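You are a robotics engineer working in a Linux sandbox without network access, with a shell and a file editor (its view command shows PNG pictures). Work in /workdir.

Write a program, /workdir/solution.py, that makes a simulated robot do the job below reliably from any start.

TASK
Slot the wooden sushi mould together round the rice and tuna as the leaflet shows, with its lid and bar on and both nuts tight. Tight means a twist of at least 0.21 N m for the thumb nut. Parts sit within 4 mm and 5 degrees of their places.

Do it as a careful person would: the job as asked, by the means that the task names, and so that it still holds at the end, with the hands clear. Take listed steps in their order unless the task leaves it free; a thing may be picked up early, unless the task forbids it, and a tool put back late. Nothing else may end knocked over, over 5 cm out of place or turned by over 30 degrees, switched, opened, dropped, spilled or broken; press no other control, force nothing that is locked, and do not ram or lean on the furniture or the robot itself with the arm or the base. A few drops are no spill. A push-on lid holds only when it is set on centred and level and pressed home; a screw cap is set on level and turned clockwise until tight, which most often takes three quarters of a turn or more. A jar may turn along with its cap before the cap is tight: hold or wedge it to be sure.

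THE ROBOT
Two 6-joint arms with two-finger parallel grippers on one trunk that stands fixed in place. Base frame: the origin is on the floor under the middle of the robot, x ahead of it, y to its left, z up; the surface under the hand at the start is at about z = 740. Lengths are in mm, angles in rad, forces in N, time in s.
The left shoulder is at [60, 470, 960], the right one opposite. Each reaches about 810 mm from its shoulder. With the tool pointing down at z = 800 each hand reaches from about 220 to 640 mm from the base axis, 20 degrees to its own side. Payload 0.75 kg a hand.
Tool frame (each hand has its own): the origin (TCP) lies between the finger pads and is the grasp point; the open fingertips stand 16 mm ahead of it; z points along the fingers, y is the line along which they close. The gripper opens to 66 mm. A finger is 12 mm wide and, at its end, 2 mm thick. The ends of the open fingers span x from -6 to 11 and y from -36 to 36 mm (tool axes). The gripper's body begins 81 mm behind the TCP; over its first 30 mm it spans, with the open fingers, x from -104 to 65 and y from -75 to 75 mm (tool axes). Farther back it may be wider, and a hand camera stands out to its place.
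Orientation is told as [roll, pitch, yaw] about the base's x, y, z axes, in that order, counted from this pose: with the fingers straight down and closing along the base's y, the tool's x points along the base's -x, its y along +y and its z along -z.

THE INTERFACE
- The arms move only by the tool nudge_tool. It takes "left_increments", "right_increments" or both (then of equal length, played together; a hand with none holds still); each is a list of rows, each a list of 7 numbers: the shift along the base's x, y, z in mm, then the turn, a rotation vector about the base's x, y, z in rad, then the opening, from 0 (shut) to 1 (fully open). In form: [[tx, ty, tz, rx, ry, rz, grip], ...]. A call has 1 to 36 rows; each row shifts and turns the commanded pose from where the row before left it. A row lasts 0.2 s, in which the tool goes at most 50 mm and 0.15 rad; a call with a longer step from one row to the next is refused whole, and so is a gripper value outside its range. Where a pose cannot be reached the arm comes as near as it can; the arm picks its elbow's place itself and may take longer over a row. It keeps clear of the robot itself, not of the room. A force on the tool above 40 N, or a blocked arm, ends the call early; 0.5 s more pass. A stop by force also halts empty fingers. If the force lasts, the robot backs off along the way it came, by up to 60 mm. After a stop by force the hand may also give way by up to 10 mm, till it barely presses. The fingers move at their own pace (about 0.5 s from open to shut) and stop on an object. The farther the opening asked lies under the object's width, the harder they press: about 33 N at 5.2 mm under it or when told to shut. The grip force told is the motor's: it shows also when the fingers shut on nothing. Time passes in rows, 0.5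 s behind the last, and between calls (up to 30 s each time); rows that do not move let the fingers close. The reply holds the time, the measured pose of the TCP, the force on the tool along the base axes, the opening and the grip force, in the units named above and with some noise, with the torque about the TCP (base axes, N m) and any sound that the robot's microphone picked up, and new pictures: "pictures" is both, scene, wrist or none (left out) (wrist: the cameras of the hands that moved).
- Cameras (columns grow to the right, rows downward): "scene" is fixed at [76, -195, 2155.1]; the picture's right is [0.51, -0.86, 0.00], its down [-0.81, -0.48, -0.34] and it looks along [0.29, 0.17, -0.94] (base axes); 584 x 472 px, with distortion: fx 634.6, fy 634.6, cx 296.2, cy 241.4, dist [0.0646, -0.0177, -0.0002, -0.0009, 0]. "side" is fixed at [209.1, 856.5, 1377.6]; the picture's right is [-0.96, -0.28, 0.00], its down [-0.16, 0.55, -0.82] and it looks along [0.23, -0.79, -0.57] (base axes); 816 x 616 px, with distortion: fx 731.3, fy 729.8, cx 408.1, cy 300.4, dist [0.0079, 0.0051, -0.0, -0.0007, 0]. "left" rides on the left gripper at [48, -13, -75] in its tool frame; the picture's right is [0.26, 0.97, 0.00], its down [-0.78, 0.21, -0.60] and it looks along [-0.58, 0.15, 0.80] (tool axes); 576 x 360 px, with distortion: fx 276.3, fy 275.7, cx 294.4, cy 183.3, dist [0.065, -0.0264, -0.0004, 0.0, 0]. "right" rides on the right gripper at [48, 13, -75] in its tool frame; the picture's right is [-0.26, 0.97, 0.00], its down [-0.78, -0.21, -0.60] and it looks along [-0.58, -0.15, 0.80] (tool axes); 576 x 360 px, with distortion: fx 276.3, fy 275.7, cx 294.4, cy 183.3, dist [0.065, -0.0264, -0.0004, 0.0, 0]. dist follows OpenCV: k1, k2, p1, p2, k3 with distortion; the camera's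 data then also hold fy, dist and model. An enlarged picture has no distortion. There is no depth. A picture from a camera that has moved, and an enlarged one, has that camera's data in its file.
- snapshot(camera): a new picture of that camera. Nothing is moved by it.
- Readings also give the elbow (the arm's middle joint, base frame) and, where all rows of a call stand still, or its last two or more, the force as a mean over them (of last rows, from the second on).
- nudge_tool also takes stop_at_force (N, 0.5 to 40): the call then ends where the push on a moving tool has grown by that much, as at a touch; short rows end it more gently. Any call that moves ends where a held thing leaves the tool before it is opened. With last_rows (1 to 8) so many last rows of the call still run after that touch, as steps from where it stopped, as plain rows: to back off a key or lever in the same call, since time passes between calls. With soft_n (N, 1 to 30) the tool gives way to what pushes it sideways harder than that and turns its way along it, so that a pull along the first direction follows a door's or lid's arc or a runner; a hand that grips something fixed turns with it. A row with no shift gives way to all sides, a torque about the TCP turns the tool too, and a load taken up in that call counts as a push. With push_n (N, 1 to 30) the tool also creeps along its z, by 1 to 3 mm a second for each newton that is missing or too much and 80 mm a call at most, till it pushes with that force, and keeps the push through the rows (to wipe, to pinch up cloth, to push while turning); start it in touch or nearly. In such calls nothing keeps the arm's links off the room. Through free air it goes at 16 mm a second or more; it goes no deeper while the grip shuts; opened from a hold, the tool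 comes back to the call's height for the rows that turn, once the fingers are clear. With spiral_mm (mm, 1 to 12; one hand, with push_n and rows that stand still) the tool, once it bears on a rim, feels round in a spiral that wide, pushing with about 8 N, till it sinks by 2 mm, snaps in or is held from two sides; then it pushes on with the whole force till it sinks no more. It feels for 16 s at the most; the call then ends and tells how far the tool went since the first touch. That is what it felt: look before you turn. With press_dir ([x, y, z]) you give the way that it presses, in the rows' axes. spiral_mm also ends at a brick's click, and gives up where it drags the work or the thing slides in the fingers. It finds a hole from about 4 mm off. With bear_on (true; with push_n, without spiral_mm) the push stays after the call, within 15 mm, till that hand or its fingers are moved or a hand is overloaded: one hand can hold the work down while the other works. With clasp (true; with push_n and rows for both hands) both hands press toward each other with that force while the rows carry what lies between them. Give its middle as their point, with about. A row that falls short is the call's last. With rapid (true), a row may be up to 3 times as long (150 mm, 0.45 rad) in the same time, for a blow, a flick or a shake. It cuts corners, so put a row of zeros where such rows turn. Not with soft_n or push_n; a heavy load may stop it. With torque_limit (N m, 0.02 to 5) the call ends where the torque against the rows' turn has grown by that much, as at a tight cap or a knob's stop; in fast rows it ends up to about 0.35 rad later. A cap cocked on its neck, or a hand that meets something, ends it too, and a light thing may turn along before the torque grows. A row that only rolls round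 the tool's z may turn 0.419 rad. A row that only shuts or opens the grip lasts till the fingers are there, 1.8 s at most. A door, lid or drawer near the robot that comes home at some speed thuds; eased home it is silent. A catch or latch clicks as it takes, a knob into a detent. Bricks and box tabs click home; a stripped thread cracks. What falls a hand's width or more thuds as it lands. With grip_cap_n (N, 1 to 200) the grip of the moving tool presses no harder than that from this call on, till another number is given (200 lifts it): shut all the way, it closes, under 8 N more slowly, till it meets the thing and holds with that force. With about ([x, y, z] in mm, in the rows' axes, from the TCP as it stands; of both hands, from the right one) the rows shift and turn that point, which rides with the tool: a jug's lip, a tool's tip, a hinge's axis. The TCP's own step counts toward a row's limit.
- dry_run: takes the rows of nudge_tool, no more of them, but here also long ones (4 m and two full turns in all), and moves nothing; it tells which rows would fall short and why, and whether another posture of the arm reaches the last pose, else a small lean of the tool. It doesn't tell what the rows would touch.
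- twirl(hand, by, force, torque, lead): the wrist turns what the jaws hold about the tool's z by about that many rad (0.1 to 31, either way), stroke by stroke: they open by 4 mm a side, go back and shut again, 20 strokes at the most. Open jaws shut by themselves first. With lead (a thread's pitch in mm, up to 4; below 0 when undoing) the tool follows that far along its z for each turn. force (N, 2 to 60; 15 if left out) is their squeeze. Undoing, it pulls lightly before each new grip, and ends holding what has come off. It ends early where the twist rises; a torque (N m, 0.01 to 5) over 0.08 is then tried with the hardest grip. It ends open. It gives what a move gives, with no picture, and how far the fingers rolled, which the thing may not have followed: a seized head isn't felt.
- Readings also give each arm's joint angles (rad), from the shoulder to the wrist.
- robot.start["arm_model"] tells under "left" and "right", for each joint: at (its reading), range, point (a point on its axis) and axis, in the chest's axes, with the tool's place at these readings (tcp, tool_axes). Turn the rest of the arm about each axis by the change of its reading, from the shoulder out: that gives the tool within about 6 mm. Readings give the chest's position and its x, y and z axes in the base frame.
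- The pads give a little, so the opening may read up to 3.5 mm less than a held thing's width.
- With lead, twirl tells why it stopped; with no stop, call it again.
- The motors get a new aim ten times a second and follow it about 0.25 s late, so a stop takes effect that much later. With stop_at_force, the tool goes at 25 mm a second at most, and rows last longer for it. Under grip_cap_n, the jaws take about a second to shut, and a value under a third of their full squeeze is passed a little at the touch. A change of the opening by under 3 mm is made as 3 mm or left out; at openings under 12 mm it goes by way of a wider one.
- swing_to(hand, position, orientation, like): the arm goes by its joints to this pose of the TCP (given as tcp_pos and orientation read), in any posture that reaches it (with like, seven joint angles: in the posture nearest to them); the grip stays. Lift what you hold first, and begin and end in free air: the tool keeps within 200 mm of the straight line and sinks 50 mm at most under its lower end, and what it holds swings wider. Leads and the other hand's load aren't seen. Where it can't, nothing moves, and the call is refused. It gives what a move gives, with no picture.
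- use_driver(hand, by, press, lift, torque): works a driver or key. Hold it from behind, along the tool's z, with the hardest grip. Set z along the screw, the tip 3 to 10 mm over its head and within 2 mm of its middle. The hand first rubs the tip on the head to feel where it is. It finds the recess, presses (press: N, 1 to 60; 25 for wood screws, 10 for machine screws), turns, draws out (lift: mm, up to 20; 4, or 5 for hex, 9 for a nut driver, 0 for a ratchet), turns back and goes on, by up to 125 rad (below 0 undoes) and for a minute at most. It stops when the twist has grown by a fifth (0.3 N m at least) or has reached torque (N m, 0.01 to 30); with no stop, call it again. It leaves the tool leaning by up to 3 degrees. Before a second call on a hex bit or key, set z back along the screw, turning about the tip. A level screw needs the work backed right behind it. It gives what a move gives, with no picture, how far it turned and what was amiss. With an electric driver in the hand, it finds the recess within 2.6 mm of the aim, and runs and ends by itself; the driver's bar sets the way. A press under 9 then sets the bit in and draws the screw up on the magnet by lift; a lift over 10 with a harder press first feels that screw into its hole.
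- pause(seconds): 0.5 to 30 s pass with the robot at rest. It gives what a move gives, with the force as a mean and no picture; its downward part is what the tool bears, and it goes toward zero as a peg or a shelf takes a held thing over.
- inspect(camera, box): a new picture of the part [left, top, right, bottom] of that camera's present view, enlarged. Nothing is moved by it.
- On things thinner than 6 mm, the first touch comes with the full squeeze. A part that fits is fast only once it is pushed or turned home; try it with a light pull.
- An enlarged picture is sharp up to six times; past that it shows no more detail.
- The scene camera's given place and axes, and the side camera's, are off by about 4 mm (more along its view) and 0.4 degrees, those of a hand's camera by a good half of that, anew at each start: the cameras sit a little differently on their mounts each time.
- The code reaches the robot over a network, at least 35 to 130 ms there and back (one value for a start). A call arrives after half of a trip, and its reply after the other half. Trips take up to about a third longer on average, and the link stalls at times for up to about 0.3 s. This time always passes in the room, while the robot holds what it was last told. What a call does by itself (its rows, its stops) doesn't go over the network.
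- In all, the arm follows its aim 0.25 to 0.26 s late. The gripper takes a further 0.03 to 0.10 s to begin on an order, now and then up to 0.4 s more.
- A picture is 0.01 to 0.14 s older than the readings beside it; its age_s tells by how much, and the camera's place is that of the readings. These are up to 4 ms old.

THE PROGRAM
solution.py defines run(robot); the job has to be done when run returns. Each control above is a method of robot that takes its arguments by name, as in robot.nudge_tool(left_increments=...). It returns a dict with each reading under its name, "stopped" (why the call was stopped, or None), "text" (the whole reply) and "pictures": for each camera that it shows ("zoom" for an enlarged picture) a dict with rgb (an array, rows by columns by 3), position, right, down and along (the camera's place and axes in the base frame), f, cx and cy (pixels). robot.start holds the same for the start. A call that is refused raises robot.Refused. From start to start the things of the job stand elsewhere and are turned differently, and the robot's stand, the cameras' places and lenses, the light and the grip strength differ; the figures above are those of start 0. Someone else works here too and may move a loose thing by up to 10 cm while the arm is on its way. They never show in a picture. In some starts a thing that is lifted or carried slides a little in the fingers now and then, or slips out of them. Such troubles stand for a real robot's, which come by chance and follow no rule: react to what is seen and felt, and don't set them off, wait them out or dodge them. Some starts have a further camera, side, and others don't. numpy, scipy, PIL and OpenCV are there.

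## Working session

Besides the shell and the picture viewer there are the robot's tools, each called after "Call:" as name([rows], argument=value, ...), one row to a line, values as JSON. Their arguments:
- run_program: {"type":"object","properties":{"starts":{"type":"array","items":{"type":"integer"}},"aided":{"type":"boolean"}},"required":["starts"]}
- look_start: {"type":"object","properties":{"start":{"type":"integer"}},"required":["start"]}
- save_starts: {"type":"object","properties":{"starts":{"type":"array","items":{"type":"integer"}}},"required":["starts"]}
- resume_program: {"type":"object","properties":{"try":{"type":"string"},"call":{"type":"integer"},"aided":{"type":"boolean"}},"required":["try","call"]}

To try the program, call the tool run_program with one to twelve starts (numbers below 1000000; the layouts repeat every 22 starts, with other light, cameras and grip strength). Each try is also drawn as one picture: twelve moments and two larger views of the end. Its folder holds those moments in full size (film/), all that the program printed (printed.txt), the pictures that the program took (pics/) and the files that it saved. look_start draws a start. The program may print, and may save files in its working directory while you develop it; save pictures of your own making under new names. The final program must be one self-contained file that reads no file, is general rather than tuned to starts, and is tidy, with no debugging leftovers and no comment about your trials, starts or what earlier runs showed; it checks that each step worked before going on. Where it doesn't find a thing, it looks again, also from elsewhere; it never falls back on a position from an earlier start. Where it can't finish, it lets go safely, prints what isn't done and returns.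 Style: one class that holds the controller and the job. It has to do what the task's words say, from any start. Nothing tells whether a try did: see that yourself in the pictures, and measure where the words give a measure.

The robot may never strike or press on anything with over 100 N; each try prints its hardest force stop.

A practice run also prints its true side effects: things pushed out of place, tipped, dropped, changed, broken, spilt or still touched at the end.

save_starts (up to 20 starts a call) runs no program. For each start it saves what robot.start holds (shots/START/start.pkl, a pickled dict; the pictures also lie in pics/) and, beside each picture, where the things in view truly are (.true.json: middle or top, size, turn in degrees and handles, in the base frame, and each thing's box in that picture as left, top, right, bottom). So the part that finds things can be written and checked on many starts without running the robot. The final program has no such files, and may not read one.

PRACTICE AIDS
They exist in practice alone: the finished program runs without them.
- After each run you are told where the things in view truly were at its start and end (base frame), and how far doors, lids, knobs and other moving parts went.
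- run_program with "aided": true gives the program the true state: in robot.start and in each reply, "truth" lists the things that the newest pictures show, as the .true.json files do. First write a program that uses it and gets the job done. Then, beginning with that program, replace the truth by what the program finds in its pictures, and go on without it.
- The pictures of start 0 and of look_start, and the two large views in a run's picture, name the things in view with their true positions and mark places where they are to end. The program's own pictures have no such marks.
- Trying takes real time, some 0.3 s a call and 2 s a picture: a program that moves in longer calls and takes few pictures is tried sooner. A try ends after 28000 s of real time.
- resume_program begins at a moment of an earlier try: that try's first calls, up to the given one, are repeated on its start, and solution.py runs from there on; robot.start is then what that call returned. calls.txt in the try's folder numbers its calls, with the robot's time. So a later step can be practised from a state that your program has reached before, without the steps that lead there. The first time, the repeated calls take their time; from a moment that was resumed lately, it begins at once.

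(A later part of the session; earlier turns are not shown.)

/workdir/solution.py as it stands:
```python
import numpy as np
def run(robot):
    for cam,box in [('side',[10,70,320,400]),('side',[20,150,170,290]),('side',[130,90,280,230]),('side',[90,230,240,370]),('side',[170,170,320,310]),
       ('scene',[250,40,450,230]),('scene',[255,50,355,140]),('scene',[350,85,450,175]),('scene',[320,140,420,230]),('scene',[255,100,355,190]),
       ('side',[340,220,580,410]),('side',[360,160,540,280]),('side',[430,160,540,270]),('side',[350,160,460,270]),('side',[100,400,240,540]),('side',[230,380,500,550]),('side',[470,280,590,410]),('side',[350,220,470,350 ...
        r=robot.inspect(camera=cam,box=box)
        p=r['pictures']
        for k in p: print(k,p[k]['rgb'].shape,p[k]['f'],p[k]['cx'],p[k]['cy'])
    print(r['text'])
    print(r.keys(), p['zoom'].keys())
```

View /tmp/s0.png

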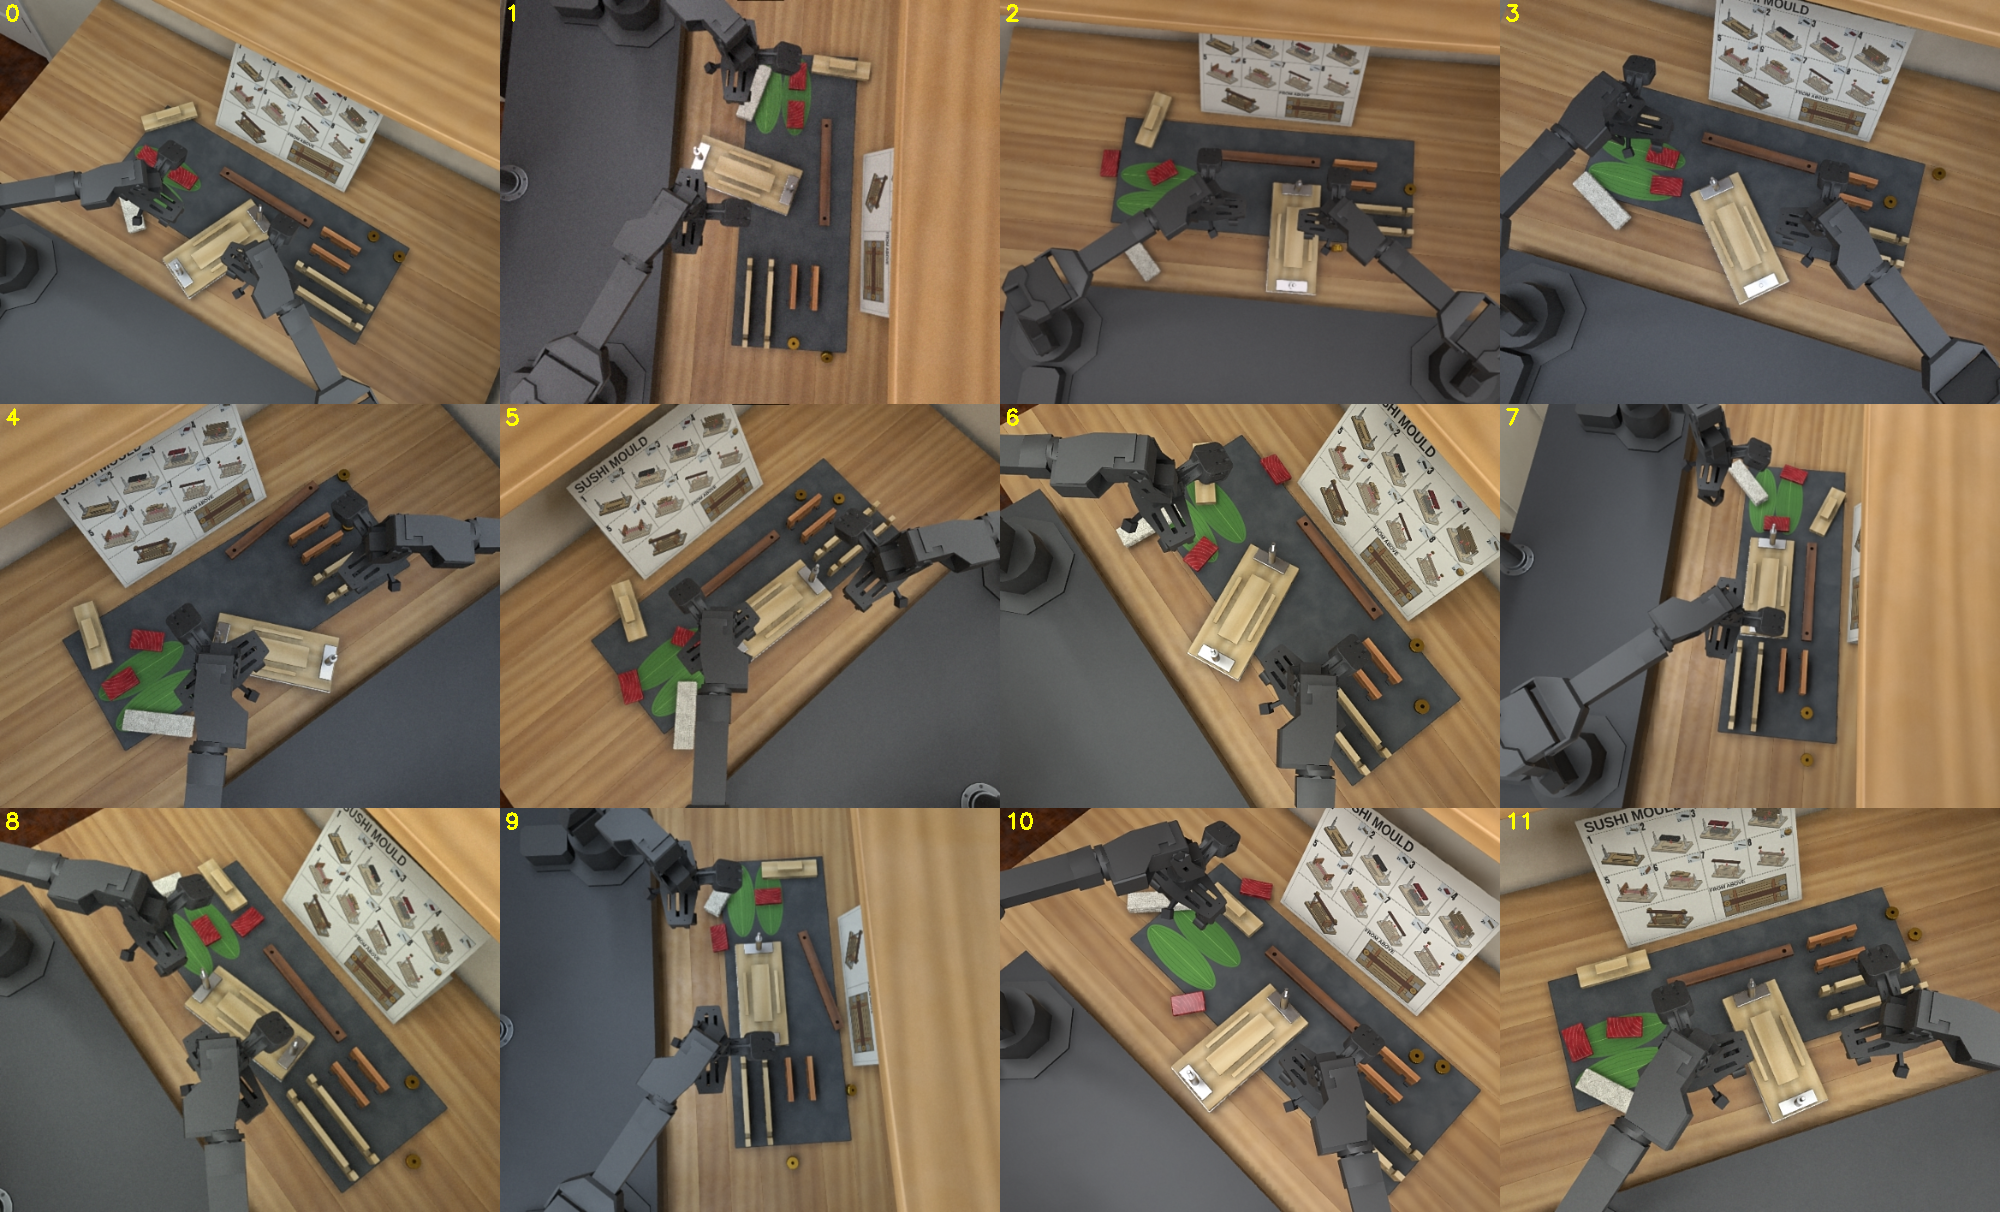

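View /tmp/s1.png

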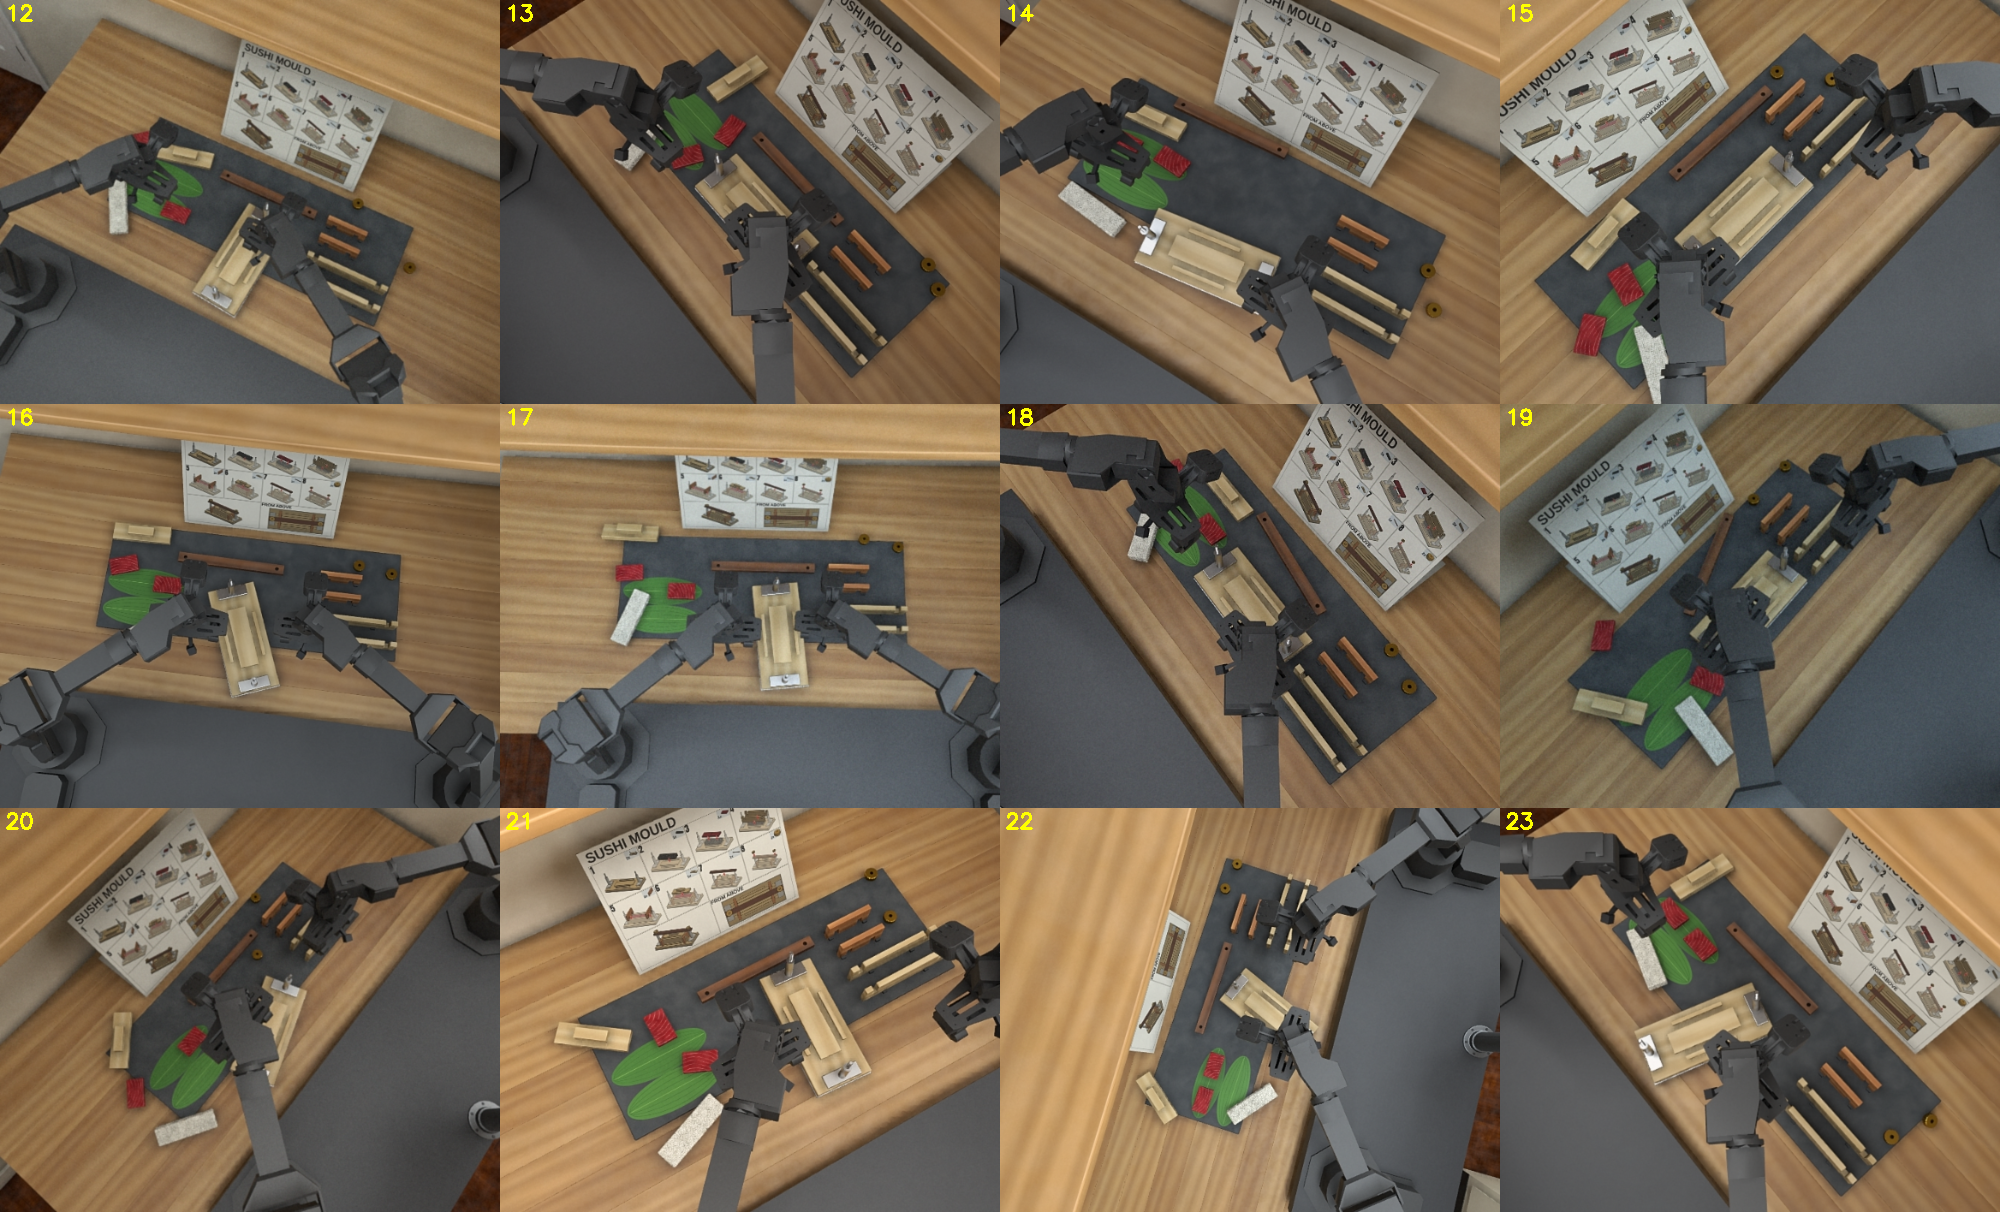

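```bash
mkdir -p /workdir/dev; cd /workdir; cat > dev/head.py <<'E'
import numpy as np, time, os, sys, pickle
from scipy.spatial.transform import Rotation as Rot
R0=np.diag([-1.,1,-1])
def rd(r,h):
    return np.array(r[h+'_tcp_pos']), Rot.from_euler('xyz',r[h+'_orientation']).as_matrix()@R0
def down(yaw,pitch=0,roll=0): return Rot.from_euler('xyz',[roll,pitch,yaw]).as_matrix()@R0
class A:
    def __init__(s,robot):
        s.r=robot; s.last=robot.start; s.cmd={h:rd(robot.start,h) for h in('left','right')}; s.g={'left':1,'right':1}; s.log=[]
    def go(s,h,p,R=None,g=None,step=30,hold=0,**kw):
        p0,Ra=s.cmd[h]; p=np.array(p,float); R=Ra if R is None else R
        if g is not None: s.g[h]=g
        w=Rot.from_matrix(R@Ra.T).as_rotvec()
        n=int(max(1,np.ceil(np.linalg.norm(p-p0)/step),np.ceil(np.linalg.norm(w)/0.14)))
        rows=[[*((p-p0)/n),*(w/n),s.g[h]]]*n+[[0]*6+[s.g[h]]]*hold
        r=s.r.nudge_tool(**{h+'_increments':[list(map(float,x)) for x in rows]},**kw)
        s.cmd[h]=(p,R); s.last=r; return r
    def rep(s,h,tag=''):
        p,R=rd(s.last,h); c,Rc=s.cmd[h]
        print(tag,h,'t',s.last['time'],'cmd',c.round(1),'err',(p-c).round(1),'rot',np.degrees(Rot.from_matrix(R@Rc.T).as_rotvec()).round(2),'F',s.last[h+'_contact_force'],'M',s.last[h+'_moment'],'q',s.last[h+'_joint angles'],'gap',s.last[h+'_finger_gap'],s.last['stopped'])
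E
cat dev/head.py - > solution.py <<'E'
def run(robot):
    print(os.getcwd(), os.path.exists('/workdir/dev'), os.cpu_count())
    a=A(robot)
    r=a.go('left',[250,470,1050]); a.rep('left'); print(r['text'])
    h='right'
    a.go(h,[380,0,960],down(0)); a.rep(h)
    a.go(h,[380,0,960],hold=3); a.rep(h)
    r=robot.pause(seconds=2); a.last=r; a.rep(h)
    for ax in range(3):
        for d in [1]*8+[-1]*12+[1]*4:
            p=a.cmd[h][0].copy(); p[ax]+=d
            a.go(h,p); a.rep(h,f'ax{ax}')
    for d in [.5]*6+[-.5]*10:
        a.go(h,a.cmd[h][0],Rot.from_rotvec([0,0,np.radians(d)]).as_matrix()@a.cmd[h][1]); a.rep(h,'rz')
    for d in [.5]*8+[-.5]*12:
        a.go(h,a.cmd[h][0],Rot.from_rotvec([np.radians(d),0,0]).as_matrix()@a.cmd[h][1]); a.rep(h,'rx')
E
```

```text
(no output)
```

Call:
run_program(starts=[0])

```text
start 0: the program ran to its end; ended at 92 s after 112 calls; force stops 0; side effects: none; picture: runs/005_start0/film.png
truly, at the start (base frame, mm): mould base middle [374.0, 71.0, 815.0], turned 156.0 degrees; rice bar middle [353.0, 347.0, 760.0], turned 48.0 degrees; tuna slice middle [500.0, 376.0, 754.0], turned -93.0 degrees; tuna slice middle [494.0, 268.0, 754.0], turned -93.0 degrees; long wall middle [369.0, -232.0, 774.0], turned -93.0 degrees; long wall middle [424.0, -235.0, 774.0], turned -93.0 degrees; end wall middle [486.0, -193.0, 774.0], turned -93.0 degrees; end wall middle [541.0, -195.0, 774.0], turned -93.0 degrees; mould lid middle [634.0, 404.0, 765.0], turned -41.0 degrees; clamp bar middle [558.0, 39.0, 756.0], turned -93.0 degrees; thumb nut middle [604.0, -266.0, 757.0], turned -157.0 degrees; thumb nut middle [588.0, -348.0, 757.0], turned -64.0 degrees; black cutting board middle [498.0, 42.0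, 748.0], turned -93.0 degrees
truly, at the end (base frame, mm): mould base middle [374.0, 71.0, 815.0], turned 156.0 degrees; rice bar middle [353.0, 347.0, 760.0], turned 48.0 degrees; tuna slice middle [500.0, 376.0, 754.0], turned -93.0 degrees; tuna slice middle [494.0, 268.0, 754.0], turned -93.0 degrees; long wall middle [369.0, -232.0, 774.0], turned -93.0 degrees; long wall middle [424.0, -235.0, 774.0], turned -93.0 degrees; end wall middle [486.0, -193.0, 774.0], turned -93.0 degrees; end wall middle [541.0, -195.0, 774.0], turned -93.0 degrees; mould lid middle [634.0, 404.0, 765.0], turned -41.0 degrees; clamp bar middle [558.0, 39.0, 756.0], turned -93.0 degrees; thumb nut middle [604.0, -266.0, 757.0], turned -157.0 degrees; thumb nut middle [588.0, -348.0, 757.0], turned -64.0 degrees; black cutting board middle [498.0, 42.0, 748.0], turned -93.0 degrees; sushi mould leaflet middle [780.0, 70.0, 873.0], turned -90.0 degrees
8, 0.033, 1.644, 1.004] gap 66.0 None
rx right t 82.6 cmd [380.   0. 960.] err [ -1.8  -0.5 -15.1] rot [-1.39  0.71 -0.23] F [13.2, 19.5, 2.8] M [-0.21, 0.05, -0.02] q [0.962, 0.836, 0.0, 0.642, 0.037, 1.634, 1.004] gap 66.0 None
rx right t 83.3 cmd [380.   0. 960.] err [ -2.4  -1.3 -13.5] rot [-1.17  0.9  -0.17] F [-1.9, -2.3, -4.2] M [0.11, -0.14, -0.04] q [0.962, 0.836, 0.0, 0.639, 0.037, 1.642, 1.004] gap 66.0 None
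rx right t 84.1 cmd [380.   0. 960.] err [-1.4 -1.5 -6.2] rot [-0.35  0.42 -0.18] F [-5.9, -9.6, -3.8] M [0.22, -0.07, 0.0] q [0.962, 0.834, 0.0, 0.618, 0.033, 1.658, 1.004] gap 66.0 None
rx right t 84.8 cmd [380.   0. 960.] err [-1.3 -1.7 -6.1] rot [-0.02  0.43 -0.24] F [-3.7, -6.2, -2.6] M [0.16, -0.05, 0.0] q [0.962, 0.834, 0.0, 0.616, 0.031, 1.66, 1.004] gap 66.0 None
rx right t 85.6 cmd [380.   0. 960.] err [-0.4 -2.2 -0.6] rot [ 0.19  0.21 -0.18] F [-10.0, -14.4, -4.2] M [0.14, -0.07, 0.05] q [0.962, 0.845, 0.0, 0.578, 0.026, 1.691, 1.004] gap 66.0 None
rx right t 86.5 cmd [380.   0. 960.] err [ 0.5 -2.7  0.1] rot [ 0.16  0.06 -0.18] F [-10.3, -14.8, -4.3] M [0.23, -0.01, 0.05] q [0.963, 0.855, 0.0, 0.557, 0.017, 1.705, 1.004] gap 66.0 None
rx right t 87.3 cmd [380.   0. 960.] err [ 0.1 -2.3 -0.3] rot [ 0.1   0.25 -0.18] F [-9.5, -13.7, -3.8] M [0.2, -0.05, 0.02] q [0.965, 0.878, 0.0, 0.515, 0.016, 1.737, 1.005] gap 66.0 None
rx right t 88.0 cmd [380.   0. 960.] err [-0.4 -2.1 -0.5] rot [ 0.31  0.09 -0.12] F [-9.2, -15.1, -2.3] M [0.24, -0.03, 0.06] q [0.969, 0.883, 0.0, 0.504, 0.009, 1.745, 1.007] gap 66.0 None
rx right t 88.8 cmd [380.   0. 960.] err [ 0.  -2.8 -0.8] rot [ 0.12  0.22 -0.18] F [-9.3, -13.2, -4.2] M [0.14, -0.07, 0.04] q [0.969, 0.904, 0.0, 0.466, 0.005, 1.773, 1.007] gap 66.0 None
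rx right t 89.6 cmd [380.   0. 960.] err [-0.3 -2.1  0.1] rot [ 0.33  0.12 -0.12] F [-6.9, -10.6, -1.8] M [0.1, 0.05, 0.06] q [0.97, 0.92, 0.0, 0.431, 0.0, 1.796, 1.007] gap 66.0 None
rx right t 90.3 cmd [380.   0. 960.] err [-0.5 -3.  -3.5] rot [-0.41  0.57 -0.12] F [-7.4, -9.4, -2.2] M [0.08, 0.02, 0.02] q [0.972, 0.958, 0.0, 0.368, -0.005, 1.84, 1.007] gap 66.0 None
rx right t 91.1 cmd [380.   0. 960.] err [-0.5 -2.2 -0.4] rot [ 0.12 -0.18 -0.12] F [-7.9, -11.1, -1.3] M [0.19, -0.02, 0.03] q [0.977, 0.96, 0.0, 0.354, -0.016, 1.847, 1.009] gap 66.0 None
rx right t 91.8 cmd [380.   0. 960.] err [-0.6 -3.2 -0.3] rot [-0.    0.07 -0.18] F [-5.0, -7.7, -0.2] M [0.19, -0.05, 0.02] q [0.977, 0.995, 0.0, 0.286, -0.017, 1.89, 1.009] gap 66.0 None
```

```bash
cd /workdir; head -24 runs/005_start0/printed.txt | cut -c1-260; grep -E '^(ax|rz)' runs/005_start0/printed.txt | sed -e 's/right t//' -e 's/ M \[[^]]*\]//' -e 's/gap.*//' | awk 'NR%2==0'| cut -c1-200
```

```text
/workdir/runs/005_start0 True 2
 left t 2.6 cmd [ 250.  470. 1050.] err [ 2.1 -1.8  3.2] rot [-0.86 -0.11  0.12] F [3.9, -0.4, 3.0] M [-0.06, -0.23, 0.04] q [0.005, -0.552, 0.0, 2.101, 0.003, 1.599, 0.002] gap 66.0 None
time: 2.6
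left_tcp_pos: [252.1, 468.2, 1053.2]
left_orientation: [-0.003, 0.007, -0.002]
left_contact_force: [3.9, -0.4, 3.0]
left_moment: [-0.06, -0.23, 0.04]
left_finger_gap: 66.0
left_gripper_force: 0.0
left_joint angles: [0.005, -0.552, 0.0, 2.101, 0.003, 1.599, 0.002]
left_elbow: [-46.0, 471.2, 1247.1]
right_tcp_pos: [274.5, -88.7, 1074.9]
right_orientation: [-0.012, 0.007, 0.006]
right_contact_force: [-2.2, -2.4, -2.5]
right_moment: [0.1, -0.03, 0.0]
right_finger_gap: 66.0
right_gripper_force: 0.1
right_joint angles: [1.058, 0.293, 0.0, 1.127, 0.0, 1.735, 1.052]
right_elbow: [130.1, -345.0, 1230.0]
left joints allow a turn about the tool's z of: [2.967, -2.967]
chest position: [0.1, -0.1, 960.0]
chest axes: [[1.0, 0.0, 0.0], [0.0, 1.0, 0.0], [0.0, 0.0, 1.0]]
 right t 4.5 cmd [380.   0. 960.] err [-3.5 -4.  -4.6] rot [-0.92  0.63 -0.11] F [-7.4, -11.4, -1.2] M [-0.1, 0.05, -0.03] q [0.974, 0.904, 0.0, 0.48, 0.002, 1.778, 0.976] gap 66.0 None
 right t 5.9 cmd [380.   0. 960.] err [-2.4 -2.4 -3.1] rot [-0.4   0.29 -0.11] F [-7.8, -9.9, -3.3] M [-0.09, 0.02, -0.05] q [0.974, 0.902, 0.0, 0.475, 0.002, 1.773, 0.976] gap 66.0 None
ax0  10.0 cmd [382.   0. 960.] err [-2.  -0.8 -0.4] rot [ 0.11 -0.   -0.11] F [-9.3, -13.5, -2.9] q [0.972, 0.92, 0.0, 0.433, 0.002, 1.789, 0.974] 
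ax0  11.5 cmd [384.   0. 960.] err [-2.9 -0.6 -0.9] rot [ 0.11 -0.   -0.11] F [-8.4, -12.3, -3.1] q [0.97, 0.937, 0.0, 0.401, 0.002, 1.803, 0.97] 
ax0  13.0 cmd [386.   0. 960.] err [-2.3 -0.5 -0.4] rot [ 0.11 -0.   -0.11] F [-7.8, -11.2, -1.9] q [0.967, 0.958, 0.0, 0.358, 0.002, 1.826, 0.967] 
ax0  14.5 cmd [388.   0. 960.] err [-2.5 -0.5  0. ] rot [0.11 0.   0.  ] F [-5.5, -6.2, -0.9] q [0.963, 0.991, 0.0, 0.29, 0.002, 1.859, 0.965] 
ax0  16.1 cmd [386.   0. 960.] err [ -0.9  -1.1 -16. ] rot [-1.2   0.92 -0.1 ] F [8.9, 13.3, 0.5] q [0.963, 0.993, 0.0, 0.342, 0.002, 1.833, 0.965] 
ax0  17.6 cmd [384.   0. 960.] err [  0.5  -2.1 -16. ] rot [-1.09  0.92 -0.11] F [11.1, 15.5, 0.8] q [0.963, 0.969, 0.0, 0.391, 0.002, 1.806, 0.965] 
ax0  19.1 cmd [382.   0. 960.] err [  0.7  -2.3 -15.6] rot [-1.2   0.92  0.01] F [10.6, 17.1, 1.1] q [0.967, 0.956, 0.0, 0.412, 0.002, 1.799, 0.967] 
ax0  20.6 cmd [380.   0. 960.] err [  1.2  -2.2 -15.5] rot [-1.2   0.92 -0.1 ] F [13.0, 17.0, 1.9] q [0.969, 0.942, 0.0, 0.438, 0.002, 1.785, 0.969] 
ax0  22.1 cmd [378.   0. 960.] err [  0.7  -1.8 -15.7] rot [-1.2   0.92 -0.1 ] F [12.5, 18.1, 2.7] q [0.972, 0.932, 0.0, 0.459, 0.002, 1.775, 0.974] 
ax0  23.6 cmd [376.   0. 960.] err [  1.2  -1.8 -15.6] rot [-1.2   0.92 -0.1 ] F [13.2, 19.4, 2.2] q [0.976, 0.92, 0.0, 0.483, 0.002, 1.765, 0.976] 
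ax0  25.2 cmd [378.   0. 960.] err [ -1.   -2.2 -13.2] rot [-0.97  0.8  -0.05] F [-1.4, -2.7, -3.4] q [0.976, 0.916, 0.0, 0.483, 0.002, 1.765, 0.976] 
ax0  26.9 cmd [380.   0. 960.] err [-2.1 -0.5  0.3] rot [ 0.11 -0.   -0.11] F [-9.1, -13.5, -4.0] q [0.976, 0.911, 0.0, 0.449, 0.002, 1.782, 0.976] 
ax1  28.5 cmd [380.   2. 960.] err [-1.3 -1.7 -0.3] rot [ 0.11 -0.   -0.11] F [-8.2, -12.5, -3.7] q [0.976, 0.925, 0.0, 0.422, 0.002, 1.794, 0.976] 
ax1  30.0 cmd [380.   4. 960.] err [-0.2 -2.1 -0.8] rot [ 0.11 -0.   -0.11] F [-7.4, -10.8, -2.2] q [0.976, 0.956, 0.0, 0.361, 0.002, 1.824, 0.976] 
ax1  31.5 cmd [380.   6. 960.] err [ 0.6 -2.9 -0.1] rot [ 0.11 -0.   -0.11] F [-4.7, -6.7, 0.1] q [0.976, 1.0, 0.0, 0.276, 0.002, 1.866, 0.976] 
ax1  33.0 cmd [380.   8. 960.] err [-0.3 -3.8 -0.2] rot [ 0.11 -0.   -0.11] F [-3.1, -5.2, -0.8] q [0.977, 1.0, 0.0, 0.274, 0.002, 1.866, 0.977] 
ax1  34.5 cmd [380.   6. 960.] err [ 0.1 -1.5 -0.2] rot [ 0.11 -0.   -0.11] F [0.7, -0.4, 1.9] q [0.977, 1.018, 0.0, 0.237, 0.002, 1.883, 0.977] 
ax1  36.1 cmd [380.   4. 960.] err [ -0.7  -0.5 -16.6] rot [-1.2   0.92 -0.1 ] F [8.6, 12.9, -0.7] q [0.977, 1.005, 0.0, 0.321, 0.002, 1.843, 0.977] 
ax1  37.6 cmd [380.   2. 960.] err [ -1.7  -0.3 -16.7] rot [-1.2   0.92 -0.1 ] F [10.2, 15.9, 1.3] q [0.977, 0.967, 0.0, 0.396, 0.002, 1.805, 0.977] 
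ax1  39.2 cmd [380.   0. 960.] err [ -2.2  -0.2 -16.1] rot [-1.2   0.92 -0.1 ] F [12.0, 18.3, 2.0] q [0.976, 0.939, 0.0, 0.447, 0.002, 1.78, 0.977] 
ax1  40.7 cmd [380.  -2. 960.] err [ -1.9   0.6 -16.3] rot [-1.2   0.92 -0.1 ] F [12.0, 17.6, 2.7] q [0.974, 0.93, 0.0, 0.468, 0.002, 1.772, 0.976] 
ax1  42.2 cmd [380.  -4. 960.] err [ -1.8   0.  -15.3] rot [-1.2   0.92 -0.1 ] F [12.7, 19.3, 3.2] q [0.97, 0.908, 0.0, 0.508, 0.002, 1.752, 0.972] 
ax1  43.8 cmd [380.  -2. 960.] err [-1.1 -1.2 -6.9] rot [-0.52  0.4  -0.11] F [-5.5, -8.1, -4.4] q [0.97, 0.902, 0.0, 0.489, 0.002, 1.763, 0.972] 
ax1  45.3 cmd [380.   0. 960.] err [-0.4 -2.3  0.2] rot [ 0.11  0.11 -0.11] F [-9.2, -14.6, -2.7] q [0.97, 0.902, 0.0, 0.464, 0.002, 1.775, 0.972] 
ax2  46.8 cmd [380.   0. 962.] err [-0.1 -1.7 -1.3] rot [ 0.11 -0.   -0.11] F [-6.8, -10.3, -2.5] q [0.97, 0.916, 0.0, 0.435, 0.002, 1.789, 0.972] 
ax2  48.3 cmd [380.   0. 964.] err [-0.2 -1.9 -1.3] rot [ 0.11  0.11 -0.11] F [-4.5, -8.0, -1.4] q [0.97, 0.92, 0.0, 0.422, 0.002, 1.799, 0.972] 
ax2  49.8 cmd [380.   0. 966.] err [-0.6 -2.2 -0.7] rot [ 0.11 -0.   -0.11] F [-9.2, -12.7, -4.4] q [0.97, 0.92, 0.0, 0.412, 0.002, 1.808, 0.972] 
ax2  51.3 cmd [380.   0. 968.] err [-0.4 -1.9 -0.6] rot [ 0.11 -0.   -0.11] F [-7.3, -12.1, -3.0] q [0.97, 0.934, 0.0, 0.379, 0.002, 1.829, 0.972] 
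ax2  52.9 cmd [380.   0. 966.] err [ 0.  -1.4 -2. ] rot [ 0.    0.11 -0.11] F [3.5, 4.9, 3.7] q [0.97, 0.937, 0.0, 0.382, 0.002, 1.824, 0.972] 
ax2  54.4 cmd [380.   0. 964.] err [ -0.4  -1.7 -13.2] rot [-0.97  0.8  -0.11] F [10.1, 15.0, 2.0] q [0.97, 0.944, 0.0, 0.415, 0.002, 1.803, 0.972] 
ax2  55.9 cmd [380.   0. 962.] err [ -0.4  -1.9 -13.5] rot [-1.09  0.8  -0.11] F [5.3, 6.1, -0.8] q [0.97, 0.944, 0.0, 0.424, 0.002, 1.798, 0.972] 
ax2  57.4 cmd [380.   0. 960.] err [ -0.5  -1.8 -15.6] rot [-1.2   0.92 -0.1 ] F [12.8, 18.0, 2.3] q [0.97, 0.937, 0.0, 0.452, 0.002, 1.778, 0.972] 
ax2  59.0 cmd [380.   0. 958.] err [ -0.7  -2.  -14.9] rot [-1.2   0.92 -0.1 ] F [7.9, 12.1, 1.8] q [0.97, 0.932, 0.0, 0.466, 0.002, 1.77, 0.972] 
ax2  60.5 cmd [380.   0. 956.] err [ -0.3  -1.7 -15.8] rot [-1.2   0.92 -0.1 ] F [13.3, 19.3, 2.8] q [0.972, 0.93, 0.0, 0.48, 0.002, 1.758, 0.972] 
ax2  62.0 cmd [380.   0. 958.] err [ -0.3  -1.8 -17.3] rot [-1.09  0.92 -0.11] F [10.2, 14.8, -0.4] q [0.972, 0.929, 0.0, 0.482, 0.002, 1.758, 0.972] 
ax2  63.7 cmd [380.   0. 960.] err [-0.1 -1.3 -4. ] rot [-0.17  0.23 -0.11] F [2.9, 3.9, 1.8] q [0.972, 0.923, 0.0, 0.44, 0.002, 1.785, 0.972] 
rz  65.2 cmd [380.   0. 960.] err [-0.1 -1.4 -5.7] rot [-0.4   0.28 -0.6 ] F [-1.1, -1.2, -1.5] q [0.972, 0.922, 0.0, 0.447, 0.0, 1.78, 0.963] 
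rz  66.8 cmd [380.   0. 960.] err [-0.6 -1.6 -8.7] rot [-0.54  0.61 -0.28] F [-4.5, -4.9, -3.4] q [0.972, 0.922, 0.0, 0.457, 0.003, 1.775, 0.942] 
rz  68.4 cmd [380.   0. 960.] err [-0.4 -1.2 -1.1] rot [-0.13  0.28 -0.19] F [-7.7, -9.8, -2.7] q [0.972, 0.929, 0.0, 0.421, 0.003, 1.799, 0.923] 
rz  69.9 cmd [380.   0. 960.] err [ -0.6  -1.6 -15.6] rot [-1.12  0.88  0.13] F [12.3, 17.9, 2.3] q [0.972, 0.935, 0.0, 0.454, 0.002, 1.778, 0.935] 
rz  71.5 cmd [380.   0. 960.] err [ -0.6  -1.8 -15.5] rot [-1.1   0.78  0.1 ] F [11.7, 17.4, 1.1] q [0.972, 0.932, 0.0, 0.459, 0.002, 1.775, 0.951] 
rz  73.3 cmd [380.   0. 960.] err [ -0.6  -1.9 -12.5] rot [-0.92  0.57  0.23] F [4.2, 5.5, -1.9] q [0.972, 0.929, 0.0, 0.456, 0.002, 1.777, 0.967] 
rz  74.8 cmd [380.   0. 960.] err [ -0.8  -2.4 -15.4] rot [-1.19  0.82  0.09] F [0.8, 1.7, -2.5] q [0.972, 0.929, 0.0, 0.468, 0.002, 1.772, 0.986] 
rz  76.5 cmd [380.   0. 960.] err [-0.2 -1.5 -5.4] rot [-0.39  0.3  -0.12] F [5.7, 9.2, 2.8] q [0.972, 0.925, 0.0, 0.44, 0.0, 1.787, 1.007] 
```

```bash
cd /workdir; cat >> dev/head.py <<'E'
def proj(c,P):
    P=np.atleast_2d(P)-c['position']; z=P@c['along']; x=P@c['right']/z; y=P@c['down']/z
    if 'dist' in c:
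        r2=x*x+y*y; k=1+c['dist'][0]*r2+c['dist'][1]*r2*r2; x=x*k; y=y*k
    return np.c_[c['f']*x+c['cx'],c.get('fy',c['f'])*y+c['cy']]
def zoom(robot,cam,P,half):
    c=robot.start['pictures'][cam]; u=proj(c,np.array(P,float))[0]; z=(np.array(P)-c['position'])@c['along']; h=half*c['f']/z
    H,W=c['rgb'].shape[:2]
    return robot.inspect(camera=cam,box=[int(u[0]-h*W/H),int(u[1]-h),int(u[0]+h*W/H),int(u[1]+h)])
E
cat dev/head.py - > solution.py <<'E'
def run(robot):
    a=A(robot); L=[]
    a.go('left',[250,560,1050]); a.go('right',[250,-560,1050])
    T={t['name']:t for t in robot.start['truth']} if isinstance(robot.start['truth'],list) else robot.start['truth']
    print(T)
    robot.snapshot(camera='scene'); robot.snapshot(camera='side')
    for cam in('scene','side'):
        for n,hh in(('mould base',150),('long wall',110),('end wall',70),('mould lid',80),('clamp bar',130),('thumb nut',50)):
            zoom(robot,cam,T[n]['centre'],hh)
    b=np.array(T['mould base']['centre'])
    def look(h,p,yaw,pitch=0,roll=0):
        a.go(h,p,down(yaw,pitch,roll),hold=2); a.rep(h)
        r=robot.snapshot(camera=h); L.append((h,{k:v for k,v in a.last.items() if k!='pictures'},r['pictures'][h]))
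    for y,z,yaw,pt in[(0,960,0,0),(-60,930,.6,0),(-120,930,1.2,0),(-150,930,1.57,0),(-150,1000,1.57,0),(-200,900,1.2,.2)]:
        look('right',[b[0]-110*np.cos(yaw),b[1]+y-30,z],yaw,pt)
    look('right',[300,-260,880],0)
    look('right',[400,-220,870],0)
    look('right',[450,-420,860],1.57)
    look('right',[540,-380,850],1.2)
    look('right',[500,-130,900],0)
    a.go('right',[250,-560,1050],down(0))
    for y,z,yaw,pt in[(30,960,0,0),(90,930,-.6,0),(150,930,-1.2,0),(180,930,-1.57,0),(180,1000,-1.57,0)]:
        look('left',[b[0]-110*np.cos(yaw),b[1]+y+30,z],yaw,pt)
    for p,yaw in[([330,330,880],0),([460,330,860],0),([540,300,860],0),([540,400,860],-1)]:
        look('left',p,yaw)
    pickle.dump(L,open('log.pkl','wb'))
E
```

```text
(no output)
```

Call:
run_program(starts=[7], aided=true)

```text
start 7: the program ran to its end; ended at 65 s after 57 calls; force stops 0; side effects: none; picture: runs/006_start7/film.png
truly, at the start (base frame, mm): mould base middle [452.0, 20.0, 815.0], turned -90.0 degrees; rice bar middle [362.0, 347.0, 761.0], turned -50.0 degrees; tuna slice middle [499.0, 392.0, 754.0], turned 162.0 degrees; tuna slice middle [460.0, 220.0, 754.0], turned 1.0 degrees; long wall middle [392.0, -260.0, 774.0], turned -90.0 degrees; long wall middle [447.0, -260.0, 774.0], turned -90.0 degrees; end wall middle [507.0, -215.0, 774.0], turned -90.0 degrees; end wall middle [562.0, -215.0, 774.0], turned -90.0 degrees; mould lid middle [608.0, 273.0, 765.0], turned -112.0 degrees; clamp bar middle [567.0, 20.0, 756.0], turned -90.0 degrees; thumb nut middle [578.0, -313.0, 757.0], turned -77.0 degrees; thumb nut middle [585.0, -423.0, 748.0], turned 110.0 degrees; black cutting board middle [507.0, 20.0, 748.0], turned -90.0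 degrees
truly, at the end (base frame, mm): mould base middle [452.0, 20.0, 815.0], turned -90.0 degrees; rice bar middle [362.0, 347.0, 761.0], turned -50.0 degrees; tuna slice middle [499.0, 392.0, 754.0], turned 162.0 degrees; tuna slice middle [460.0, 220.0, 754.0], turned 1.0 degrees; long wall middle [392.0, -260.0, 774.0], turned -90.0 degrees; long wall middle [447.0, -260.0, 774.0], turned -90.0 degrees; end wall middle [507.0, -215.0, 774.0], turned -90.0 degrees; end wall middle [562.0, -215.0, 774.0], turned -90.0 degrees; mould lid middle [608.0, 273.0, 765.0], turned -112.0 degrees; clamp bar middle [567.0, 20.0, 756.0], turned -90.0 degrees; thumb nut middle [578.0, -313.0, 757.0], turned -77.0 degrees; thumb nut middle [585.0, -423.0, 748.0], turned 110.0 degrees; sushi mould leaflet middle [779.0, 92.0, 873.0], turned -91.0 degrees; black cutting board middle [507.0, 20.0, 748.0], turned -90.0 degrees
.23, -0.04] q [0.712, 0.054, 0.0, 2.145, 0.002, 0.951, 0.709] gap 66.0 None
 right t 28.9 cmd [ 400. -220.  870.] err [-4.9 -1.4  1.5] rot [0.11 0.   0.29] F [-7.0, -5.0, 0.3] M [0.14, -0.17, -0.06] q [0.637, 0.346, 0.0, 1.752, 0.002, 1.044, 0.63] gap 66.0 None
 right t 32.5 cmd [ 450. -420.  860.] err [-4.9 -1.8  1.8] rot [ 0.58  2.23 -0.05] F [-7.0, -0.6, -0.7] M [0.09, -0.23, -0.08] q [0.117, 0.302, 0.0, 1.861, 0.016, 1.016, -1.463] gap 66.0 None
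 right t 34.5 cmd [ 540. -380.  850.] err [-4.6 -4.   2.9] rot [0.68 1.27 0.06] F [-9.6, -2.5, 0.6] M [0.1, -0.23, -0.05] q [0.173, 0.579, 0.0, 1.422, 0.017, 1.159, -1.035] gap 66.0 None
 right t 37.5 cmd [ 500. -130.  900.] err [-4.  -1.9  0.3] rot [0.17 0.29 0.29] F [-12.0, -10.1, -1.7] M [0.18, -0.06, 0.0] q [0.658, 0.784, 0.0, 0.888, 0.005, 1.473, 0.651] gap 66.0 None
 left t 46.3 cmd [342.  80. 960.] err [-1.9  2.6  1.1] rot [-0.11 -0.11 -0.  ] F [-5.4, 8.2, -2.5] M [-0.15, -0.16, 0.06] q [0.946, 0.438, 0.0, 1.285, 0.0, 1.417, 0.946] gap 66.0 None
 left t 48.5 cmd [361.2 140.  930. ] err [-0.3  1.6 -6.8] rot [0.54 1.09 0.06] F [6.3, -7.8, -0.3] M [0.18, 0.08, 0.02] q [0.826, 0.374, 0.0, 1.52, 0.009, 1.269, 0.223] gap 66.0 None
 left t 50.7 cmd [412.1 200.  930. ] err [-2.2  2.2 -6.8] rot [0.26 1.7  0.18] F [1.7, -2.0, -1.6] M [-0.18, -0.13, 0.03] q [0.648, 0.361, 0.0, 1.538, 0.016, 1.271, -0.557] gap 66.0 None
 left t 52.5 cmd [451.9 230.  930. ] err [-3.4  2.8  0.1] rot [0.11 1.78 0.06] F [-4.2, 3.0, -0.9] M [0.03, 0.14, 0.03] q [0.543, 0.403, 0.0, 1.449, 0.014, 1.318, -1.031] gap 66.0 None
 left t 54.2 cmd [ 451.9  230.  1000. ] err [ -1.3   1.6 -11. ] rot [ 0.69  2.81 -0.04] F [2.5, -1.2, -3.8] M [-0.01, -0.17, -0.02] q [0.541, 0.386, 0.0, 1.274, 0.014, 1.529, -1.031] gap 66.0 None
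 left t 57.8 cmd [330. 330. 880.] err [-2.  -0.3  1.7] rot [-0.17  0.75 -0.69] F [7.1, -3.1, -2.5] M [0.08, 0.2, 0.02] q [0.476, 0.01, 0.0, 2.196, 0.012, 0.946, 0.457] gap 66.0 None
 left t 60.0 cmd [460. 330. 860.] err [-6.4  0.   2.5] rot [-0.4   0.29 -0.11] F [-7.5, 2.7, 0.8] M [-0.07, -0.15, 0.05] q [0.339, 0.365, 0.0, 1.758, 0.01, 1.023, 0.33] gap 66.0 None
 left t 61.8 cmd [540. 300. 860.] err [-4.9  0.5 -1.6] rot [-0.4   0.52 -0.23] F [-10.8, 3.6, 0.1] M [-0.11, -0.2, 0.01] q [0.339, 0.634, 0.0, 1.306, 0.01, 1.208, 0.332] gap 66.0 None
 left t 64.6 cmd [540. 400. 860.] err [-3.8  0.4 -9.5] rot [-0.67  2.3   0.3 ] F [12.0, -1.7, -2.5] M [0.07, 0.16, 0.01] q [0.138, 0.592, 0.0, 1.412, 0.017, 1.178, -0.866] gap 66.0 None
```

```bash
cd /workdir; ls runs/006_start7/pics | grep png | tr '\n' ' '; cat > dev/mont.py <<'E'
import sys,cv2,numpy as np,glob
def mont(ims,cols=3,w=None,out='/tmp/m.png',labels=None):
    w=w or ims[0].shape[1]
    ims=[cv2.resize(i,(w,int(i.shape[0]*w/i.shape[1])),interpolation=cv2.INTER_AREA if w<i.shape[1] else cv2.INTER_CUBIC) for i in ims]
    h=max(i.shape[0] for i in ims)
    ims=[np.vstack([i,np.zeros((h-i.shape[0],w,3),np.uint8)]) for i in ims]
    for k,i in enumerate(ims):
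        if labels: cv2.putText(i,str(labels[k]),(4,16),0,0.5,(0,255,255),1)
    while len(ims)%cols: ims.append(np.zeros_like(ims[0]))
    cv2.imwrite(out,np.vstack([np.hstack(ims[i:i+cols]) for i in range(0,len(ims),cols)]))
if __name__=='__main__':
    cols=int(sys.argv[1]); w=int(sys.argv[2]); fs=sys.argv[3:]
    mont([cv2.imread(f) for f in fs],cols,w,labels=[f.split('/')[-1][:-4] for f in fs])
E
python3 dev/mont.py 4 480 $(ls runs/006_start7/pics/*_{right,left}.png | grep -v /000_ | sort)
```

```text
000_left.png 000_right.png 000_scene.png 000_side.png 004_scene.png 005_side.png 006_zoom.png 007_zoom.png 008_zoom.png 009_zoom.png 010_zoom.png 011_zoom.png 012_zoom.png 013_zoom.png 014_zoom.png 015_zoom.png 016_zoom.png 017_zoom.png 020_right.png 022_right.png 024_right.png 027_right.png 029_right.png 031_right.png 034_right.png 036_right.png 039_right.png 041_right.png 043_right.png 048_left.png 050_left.png 052_left.png 055_left.png 057_left.png 060_left.png 062_left.png 064_left.png 067_left.png 
```

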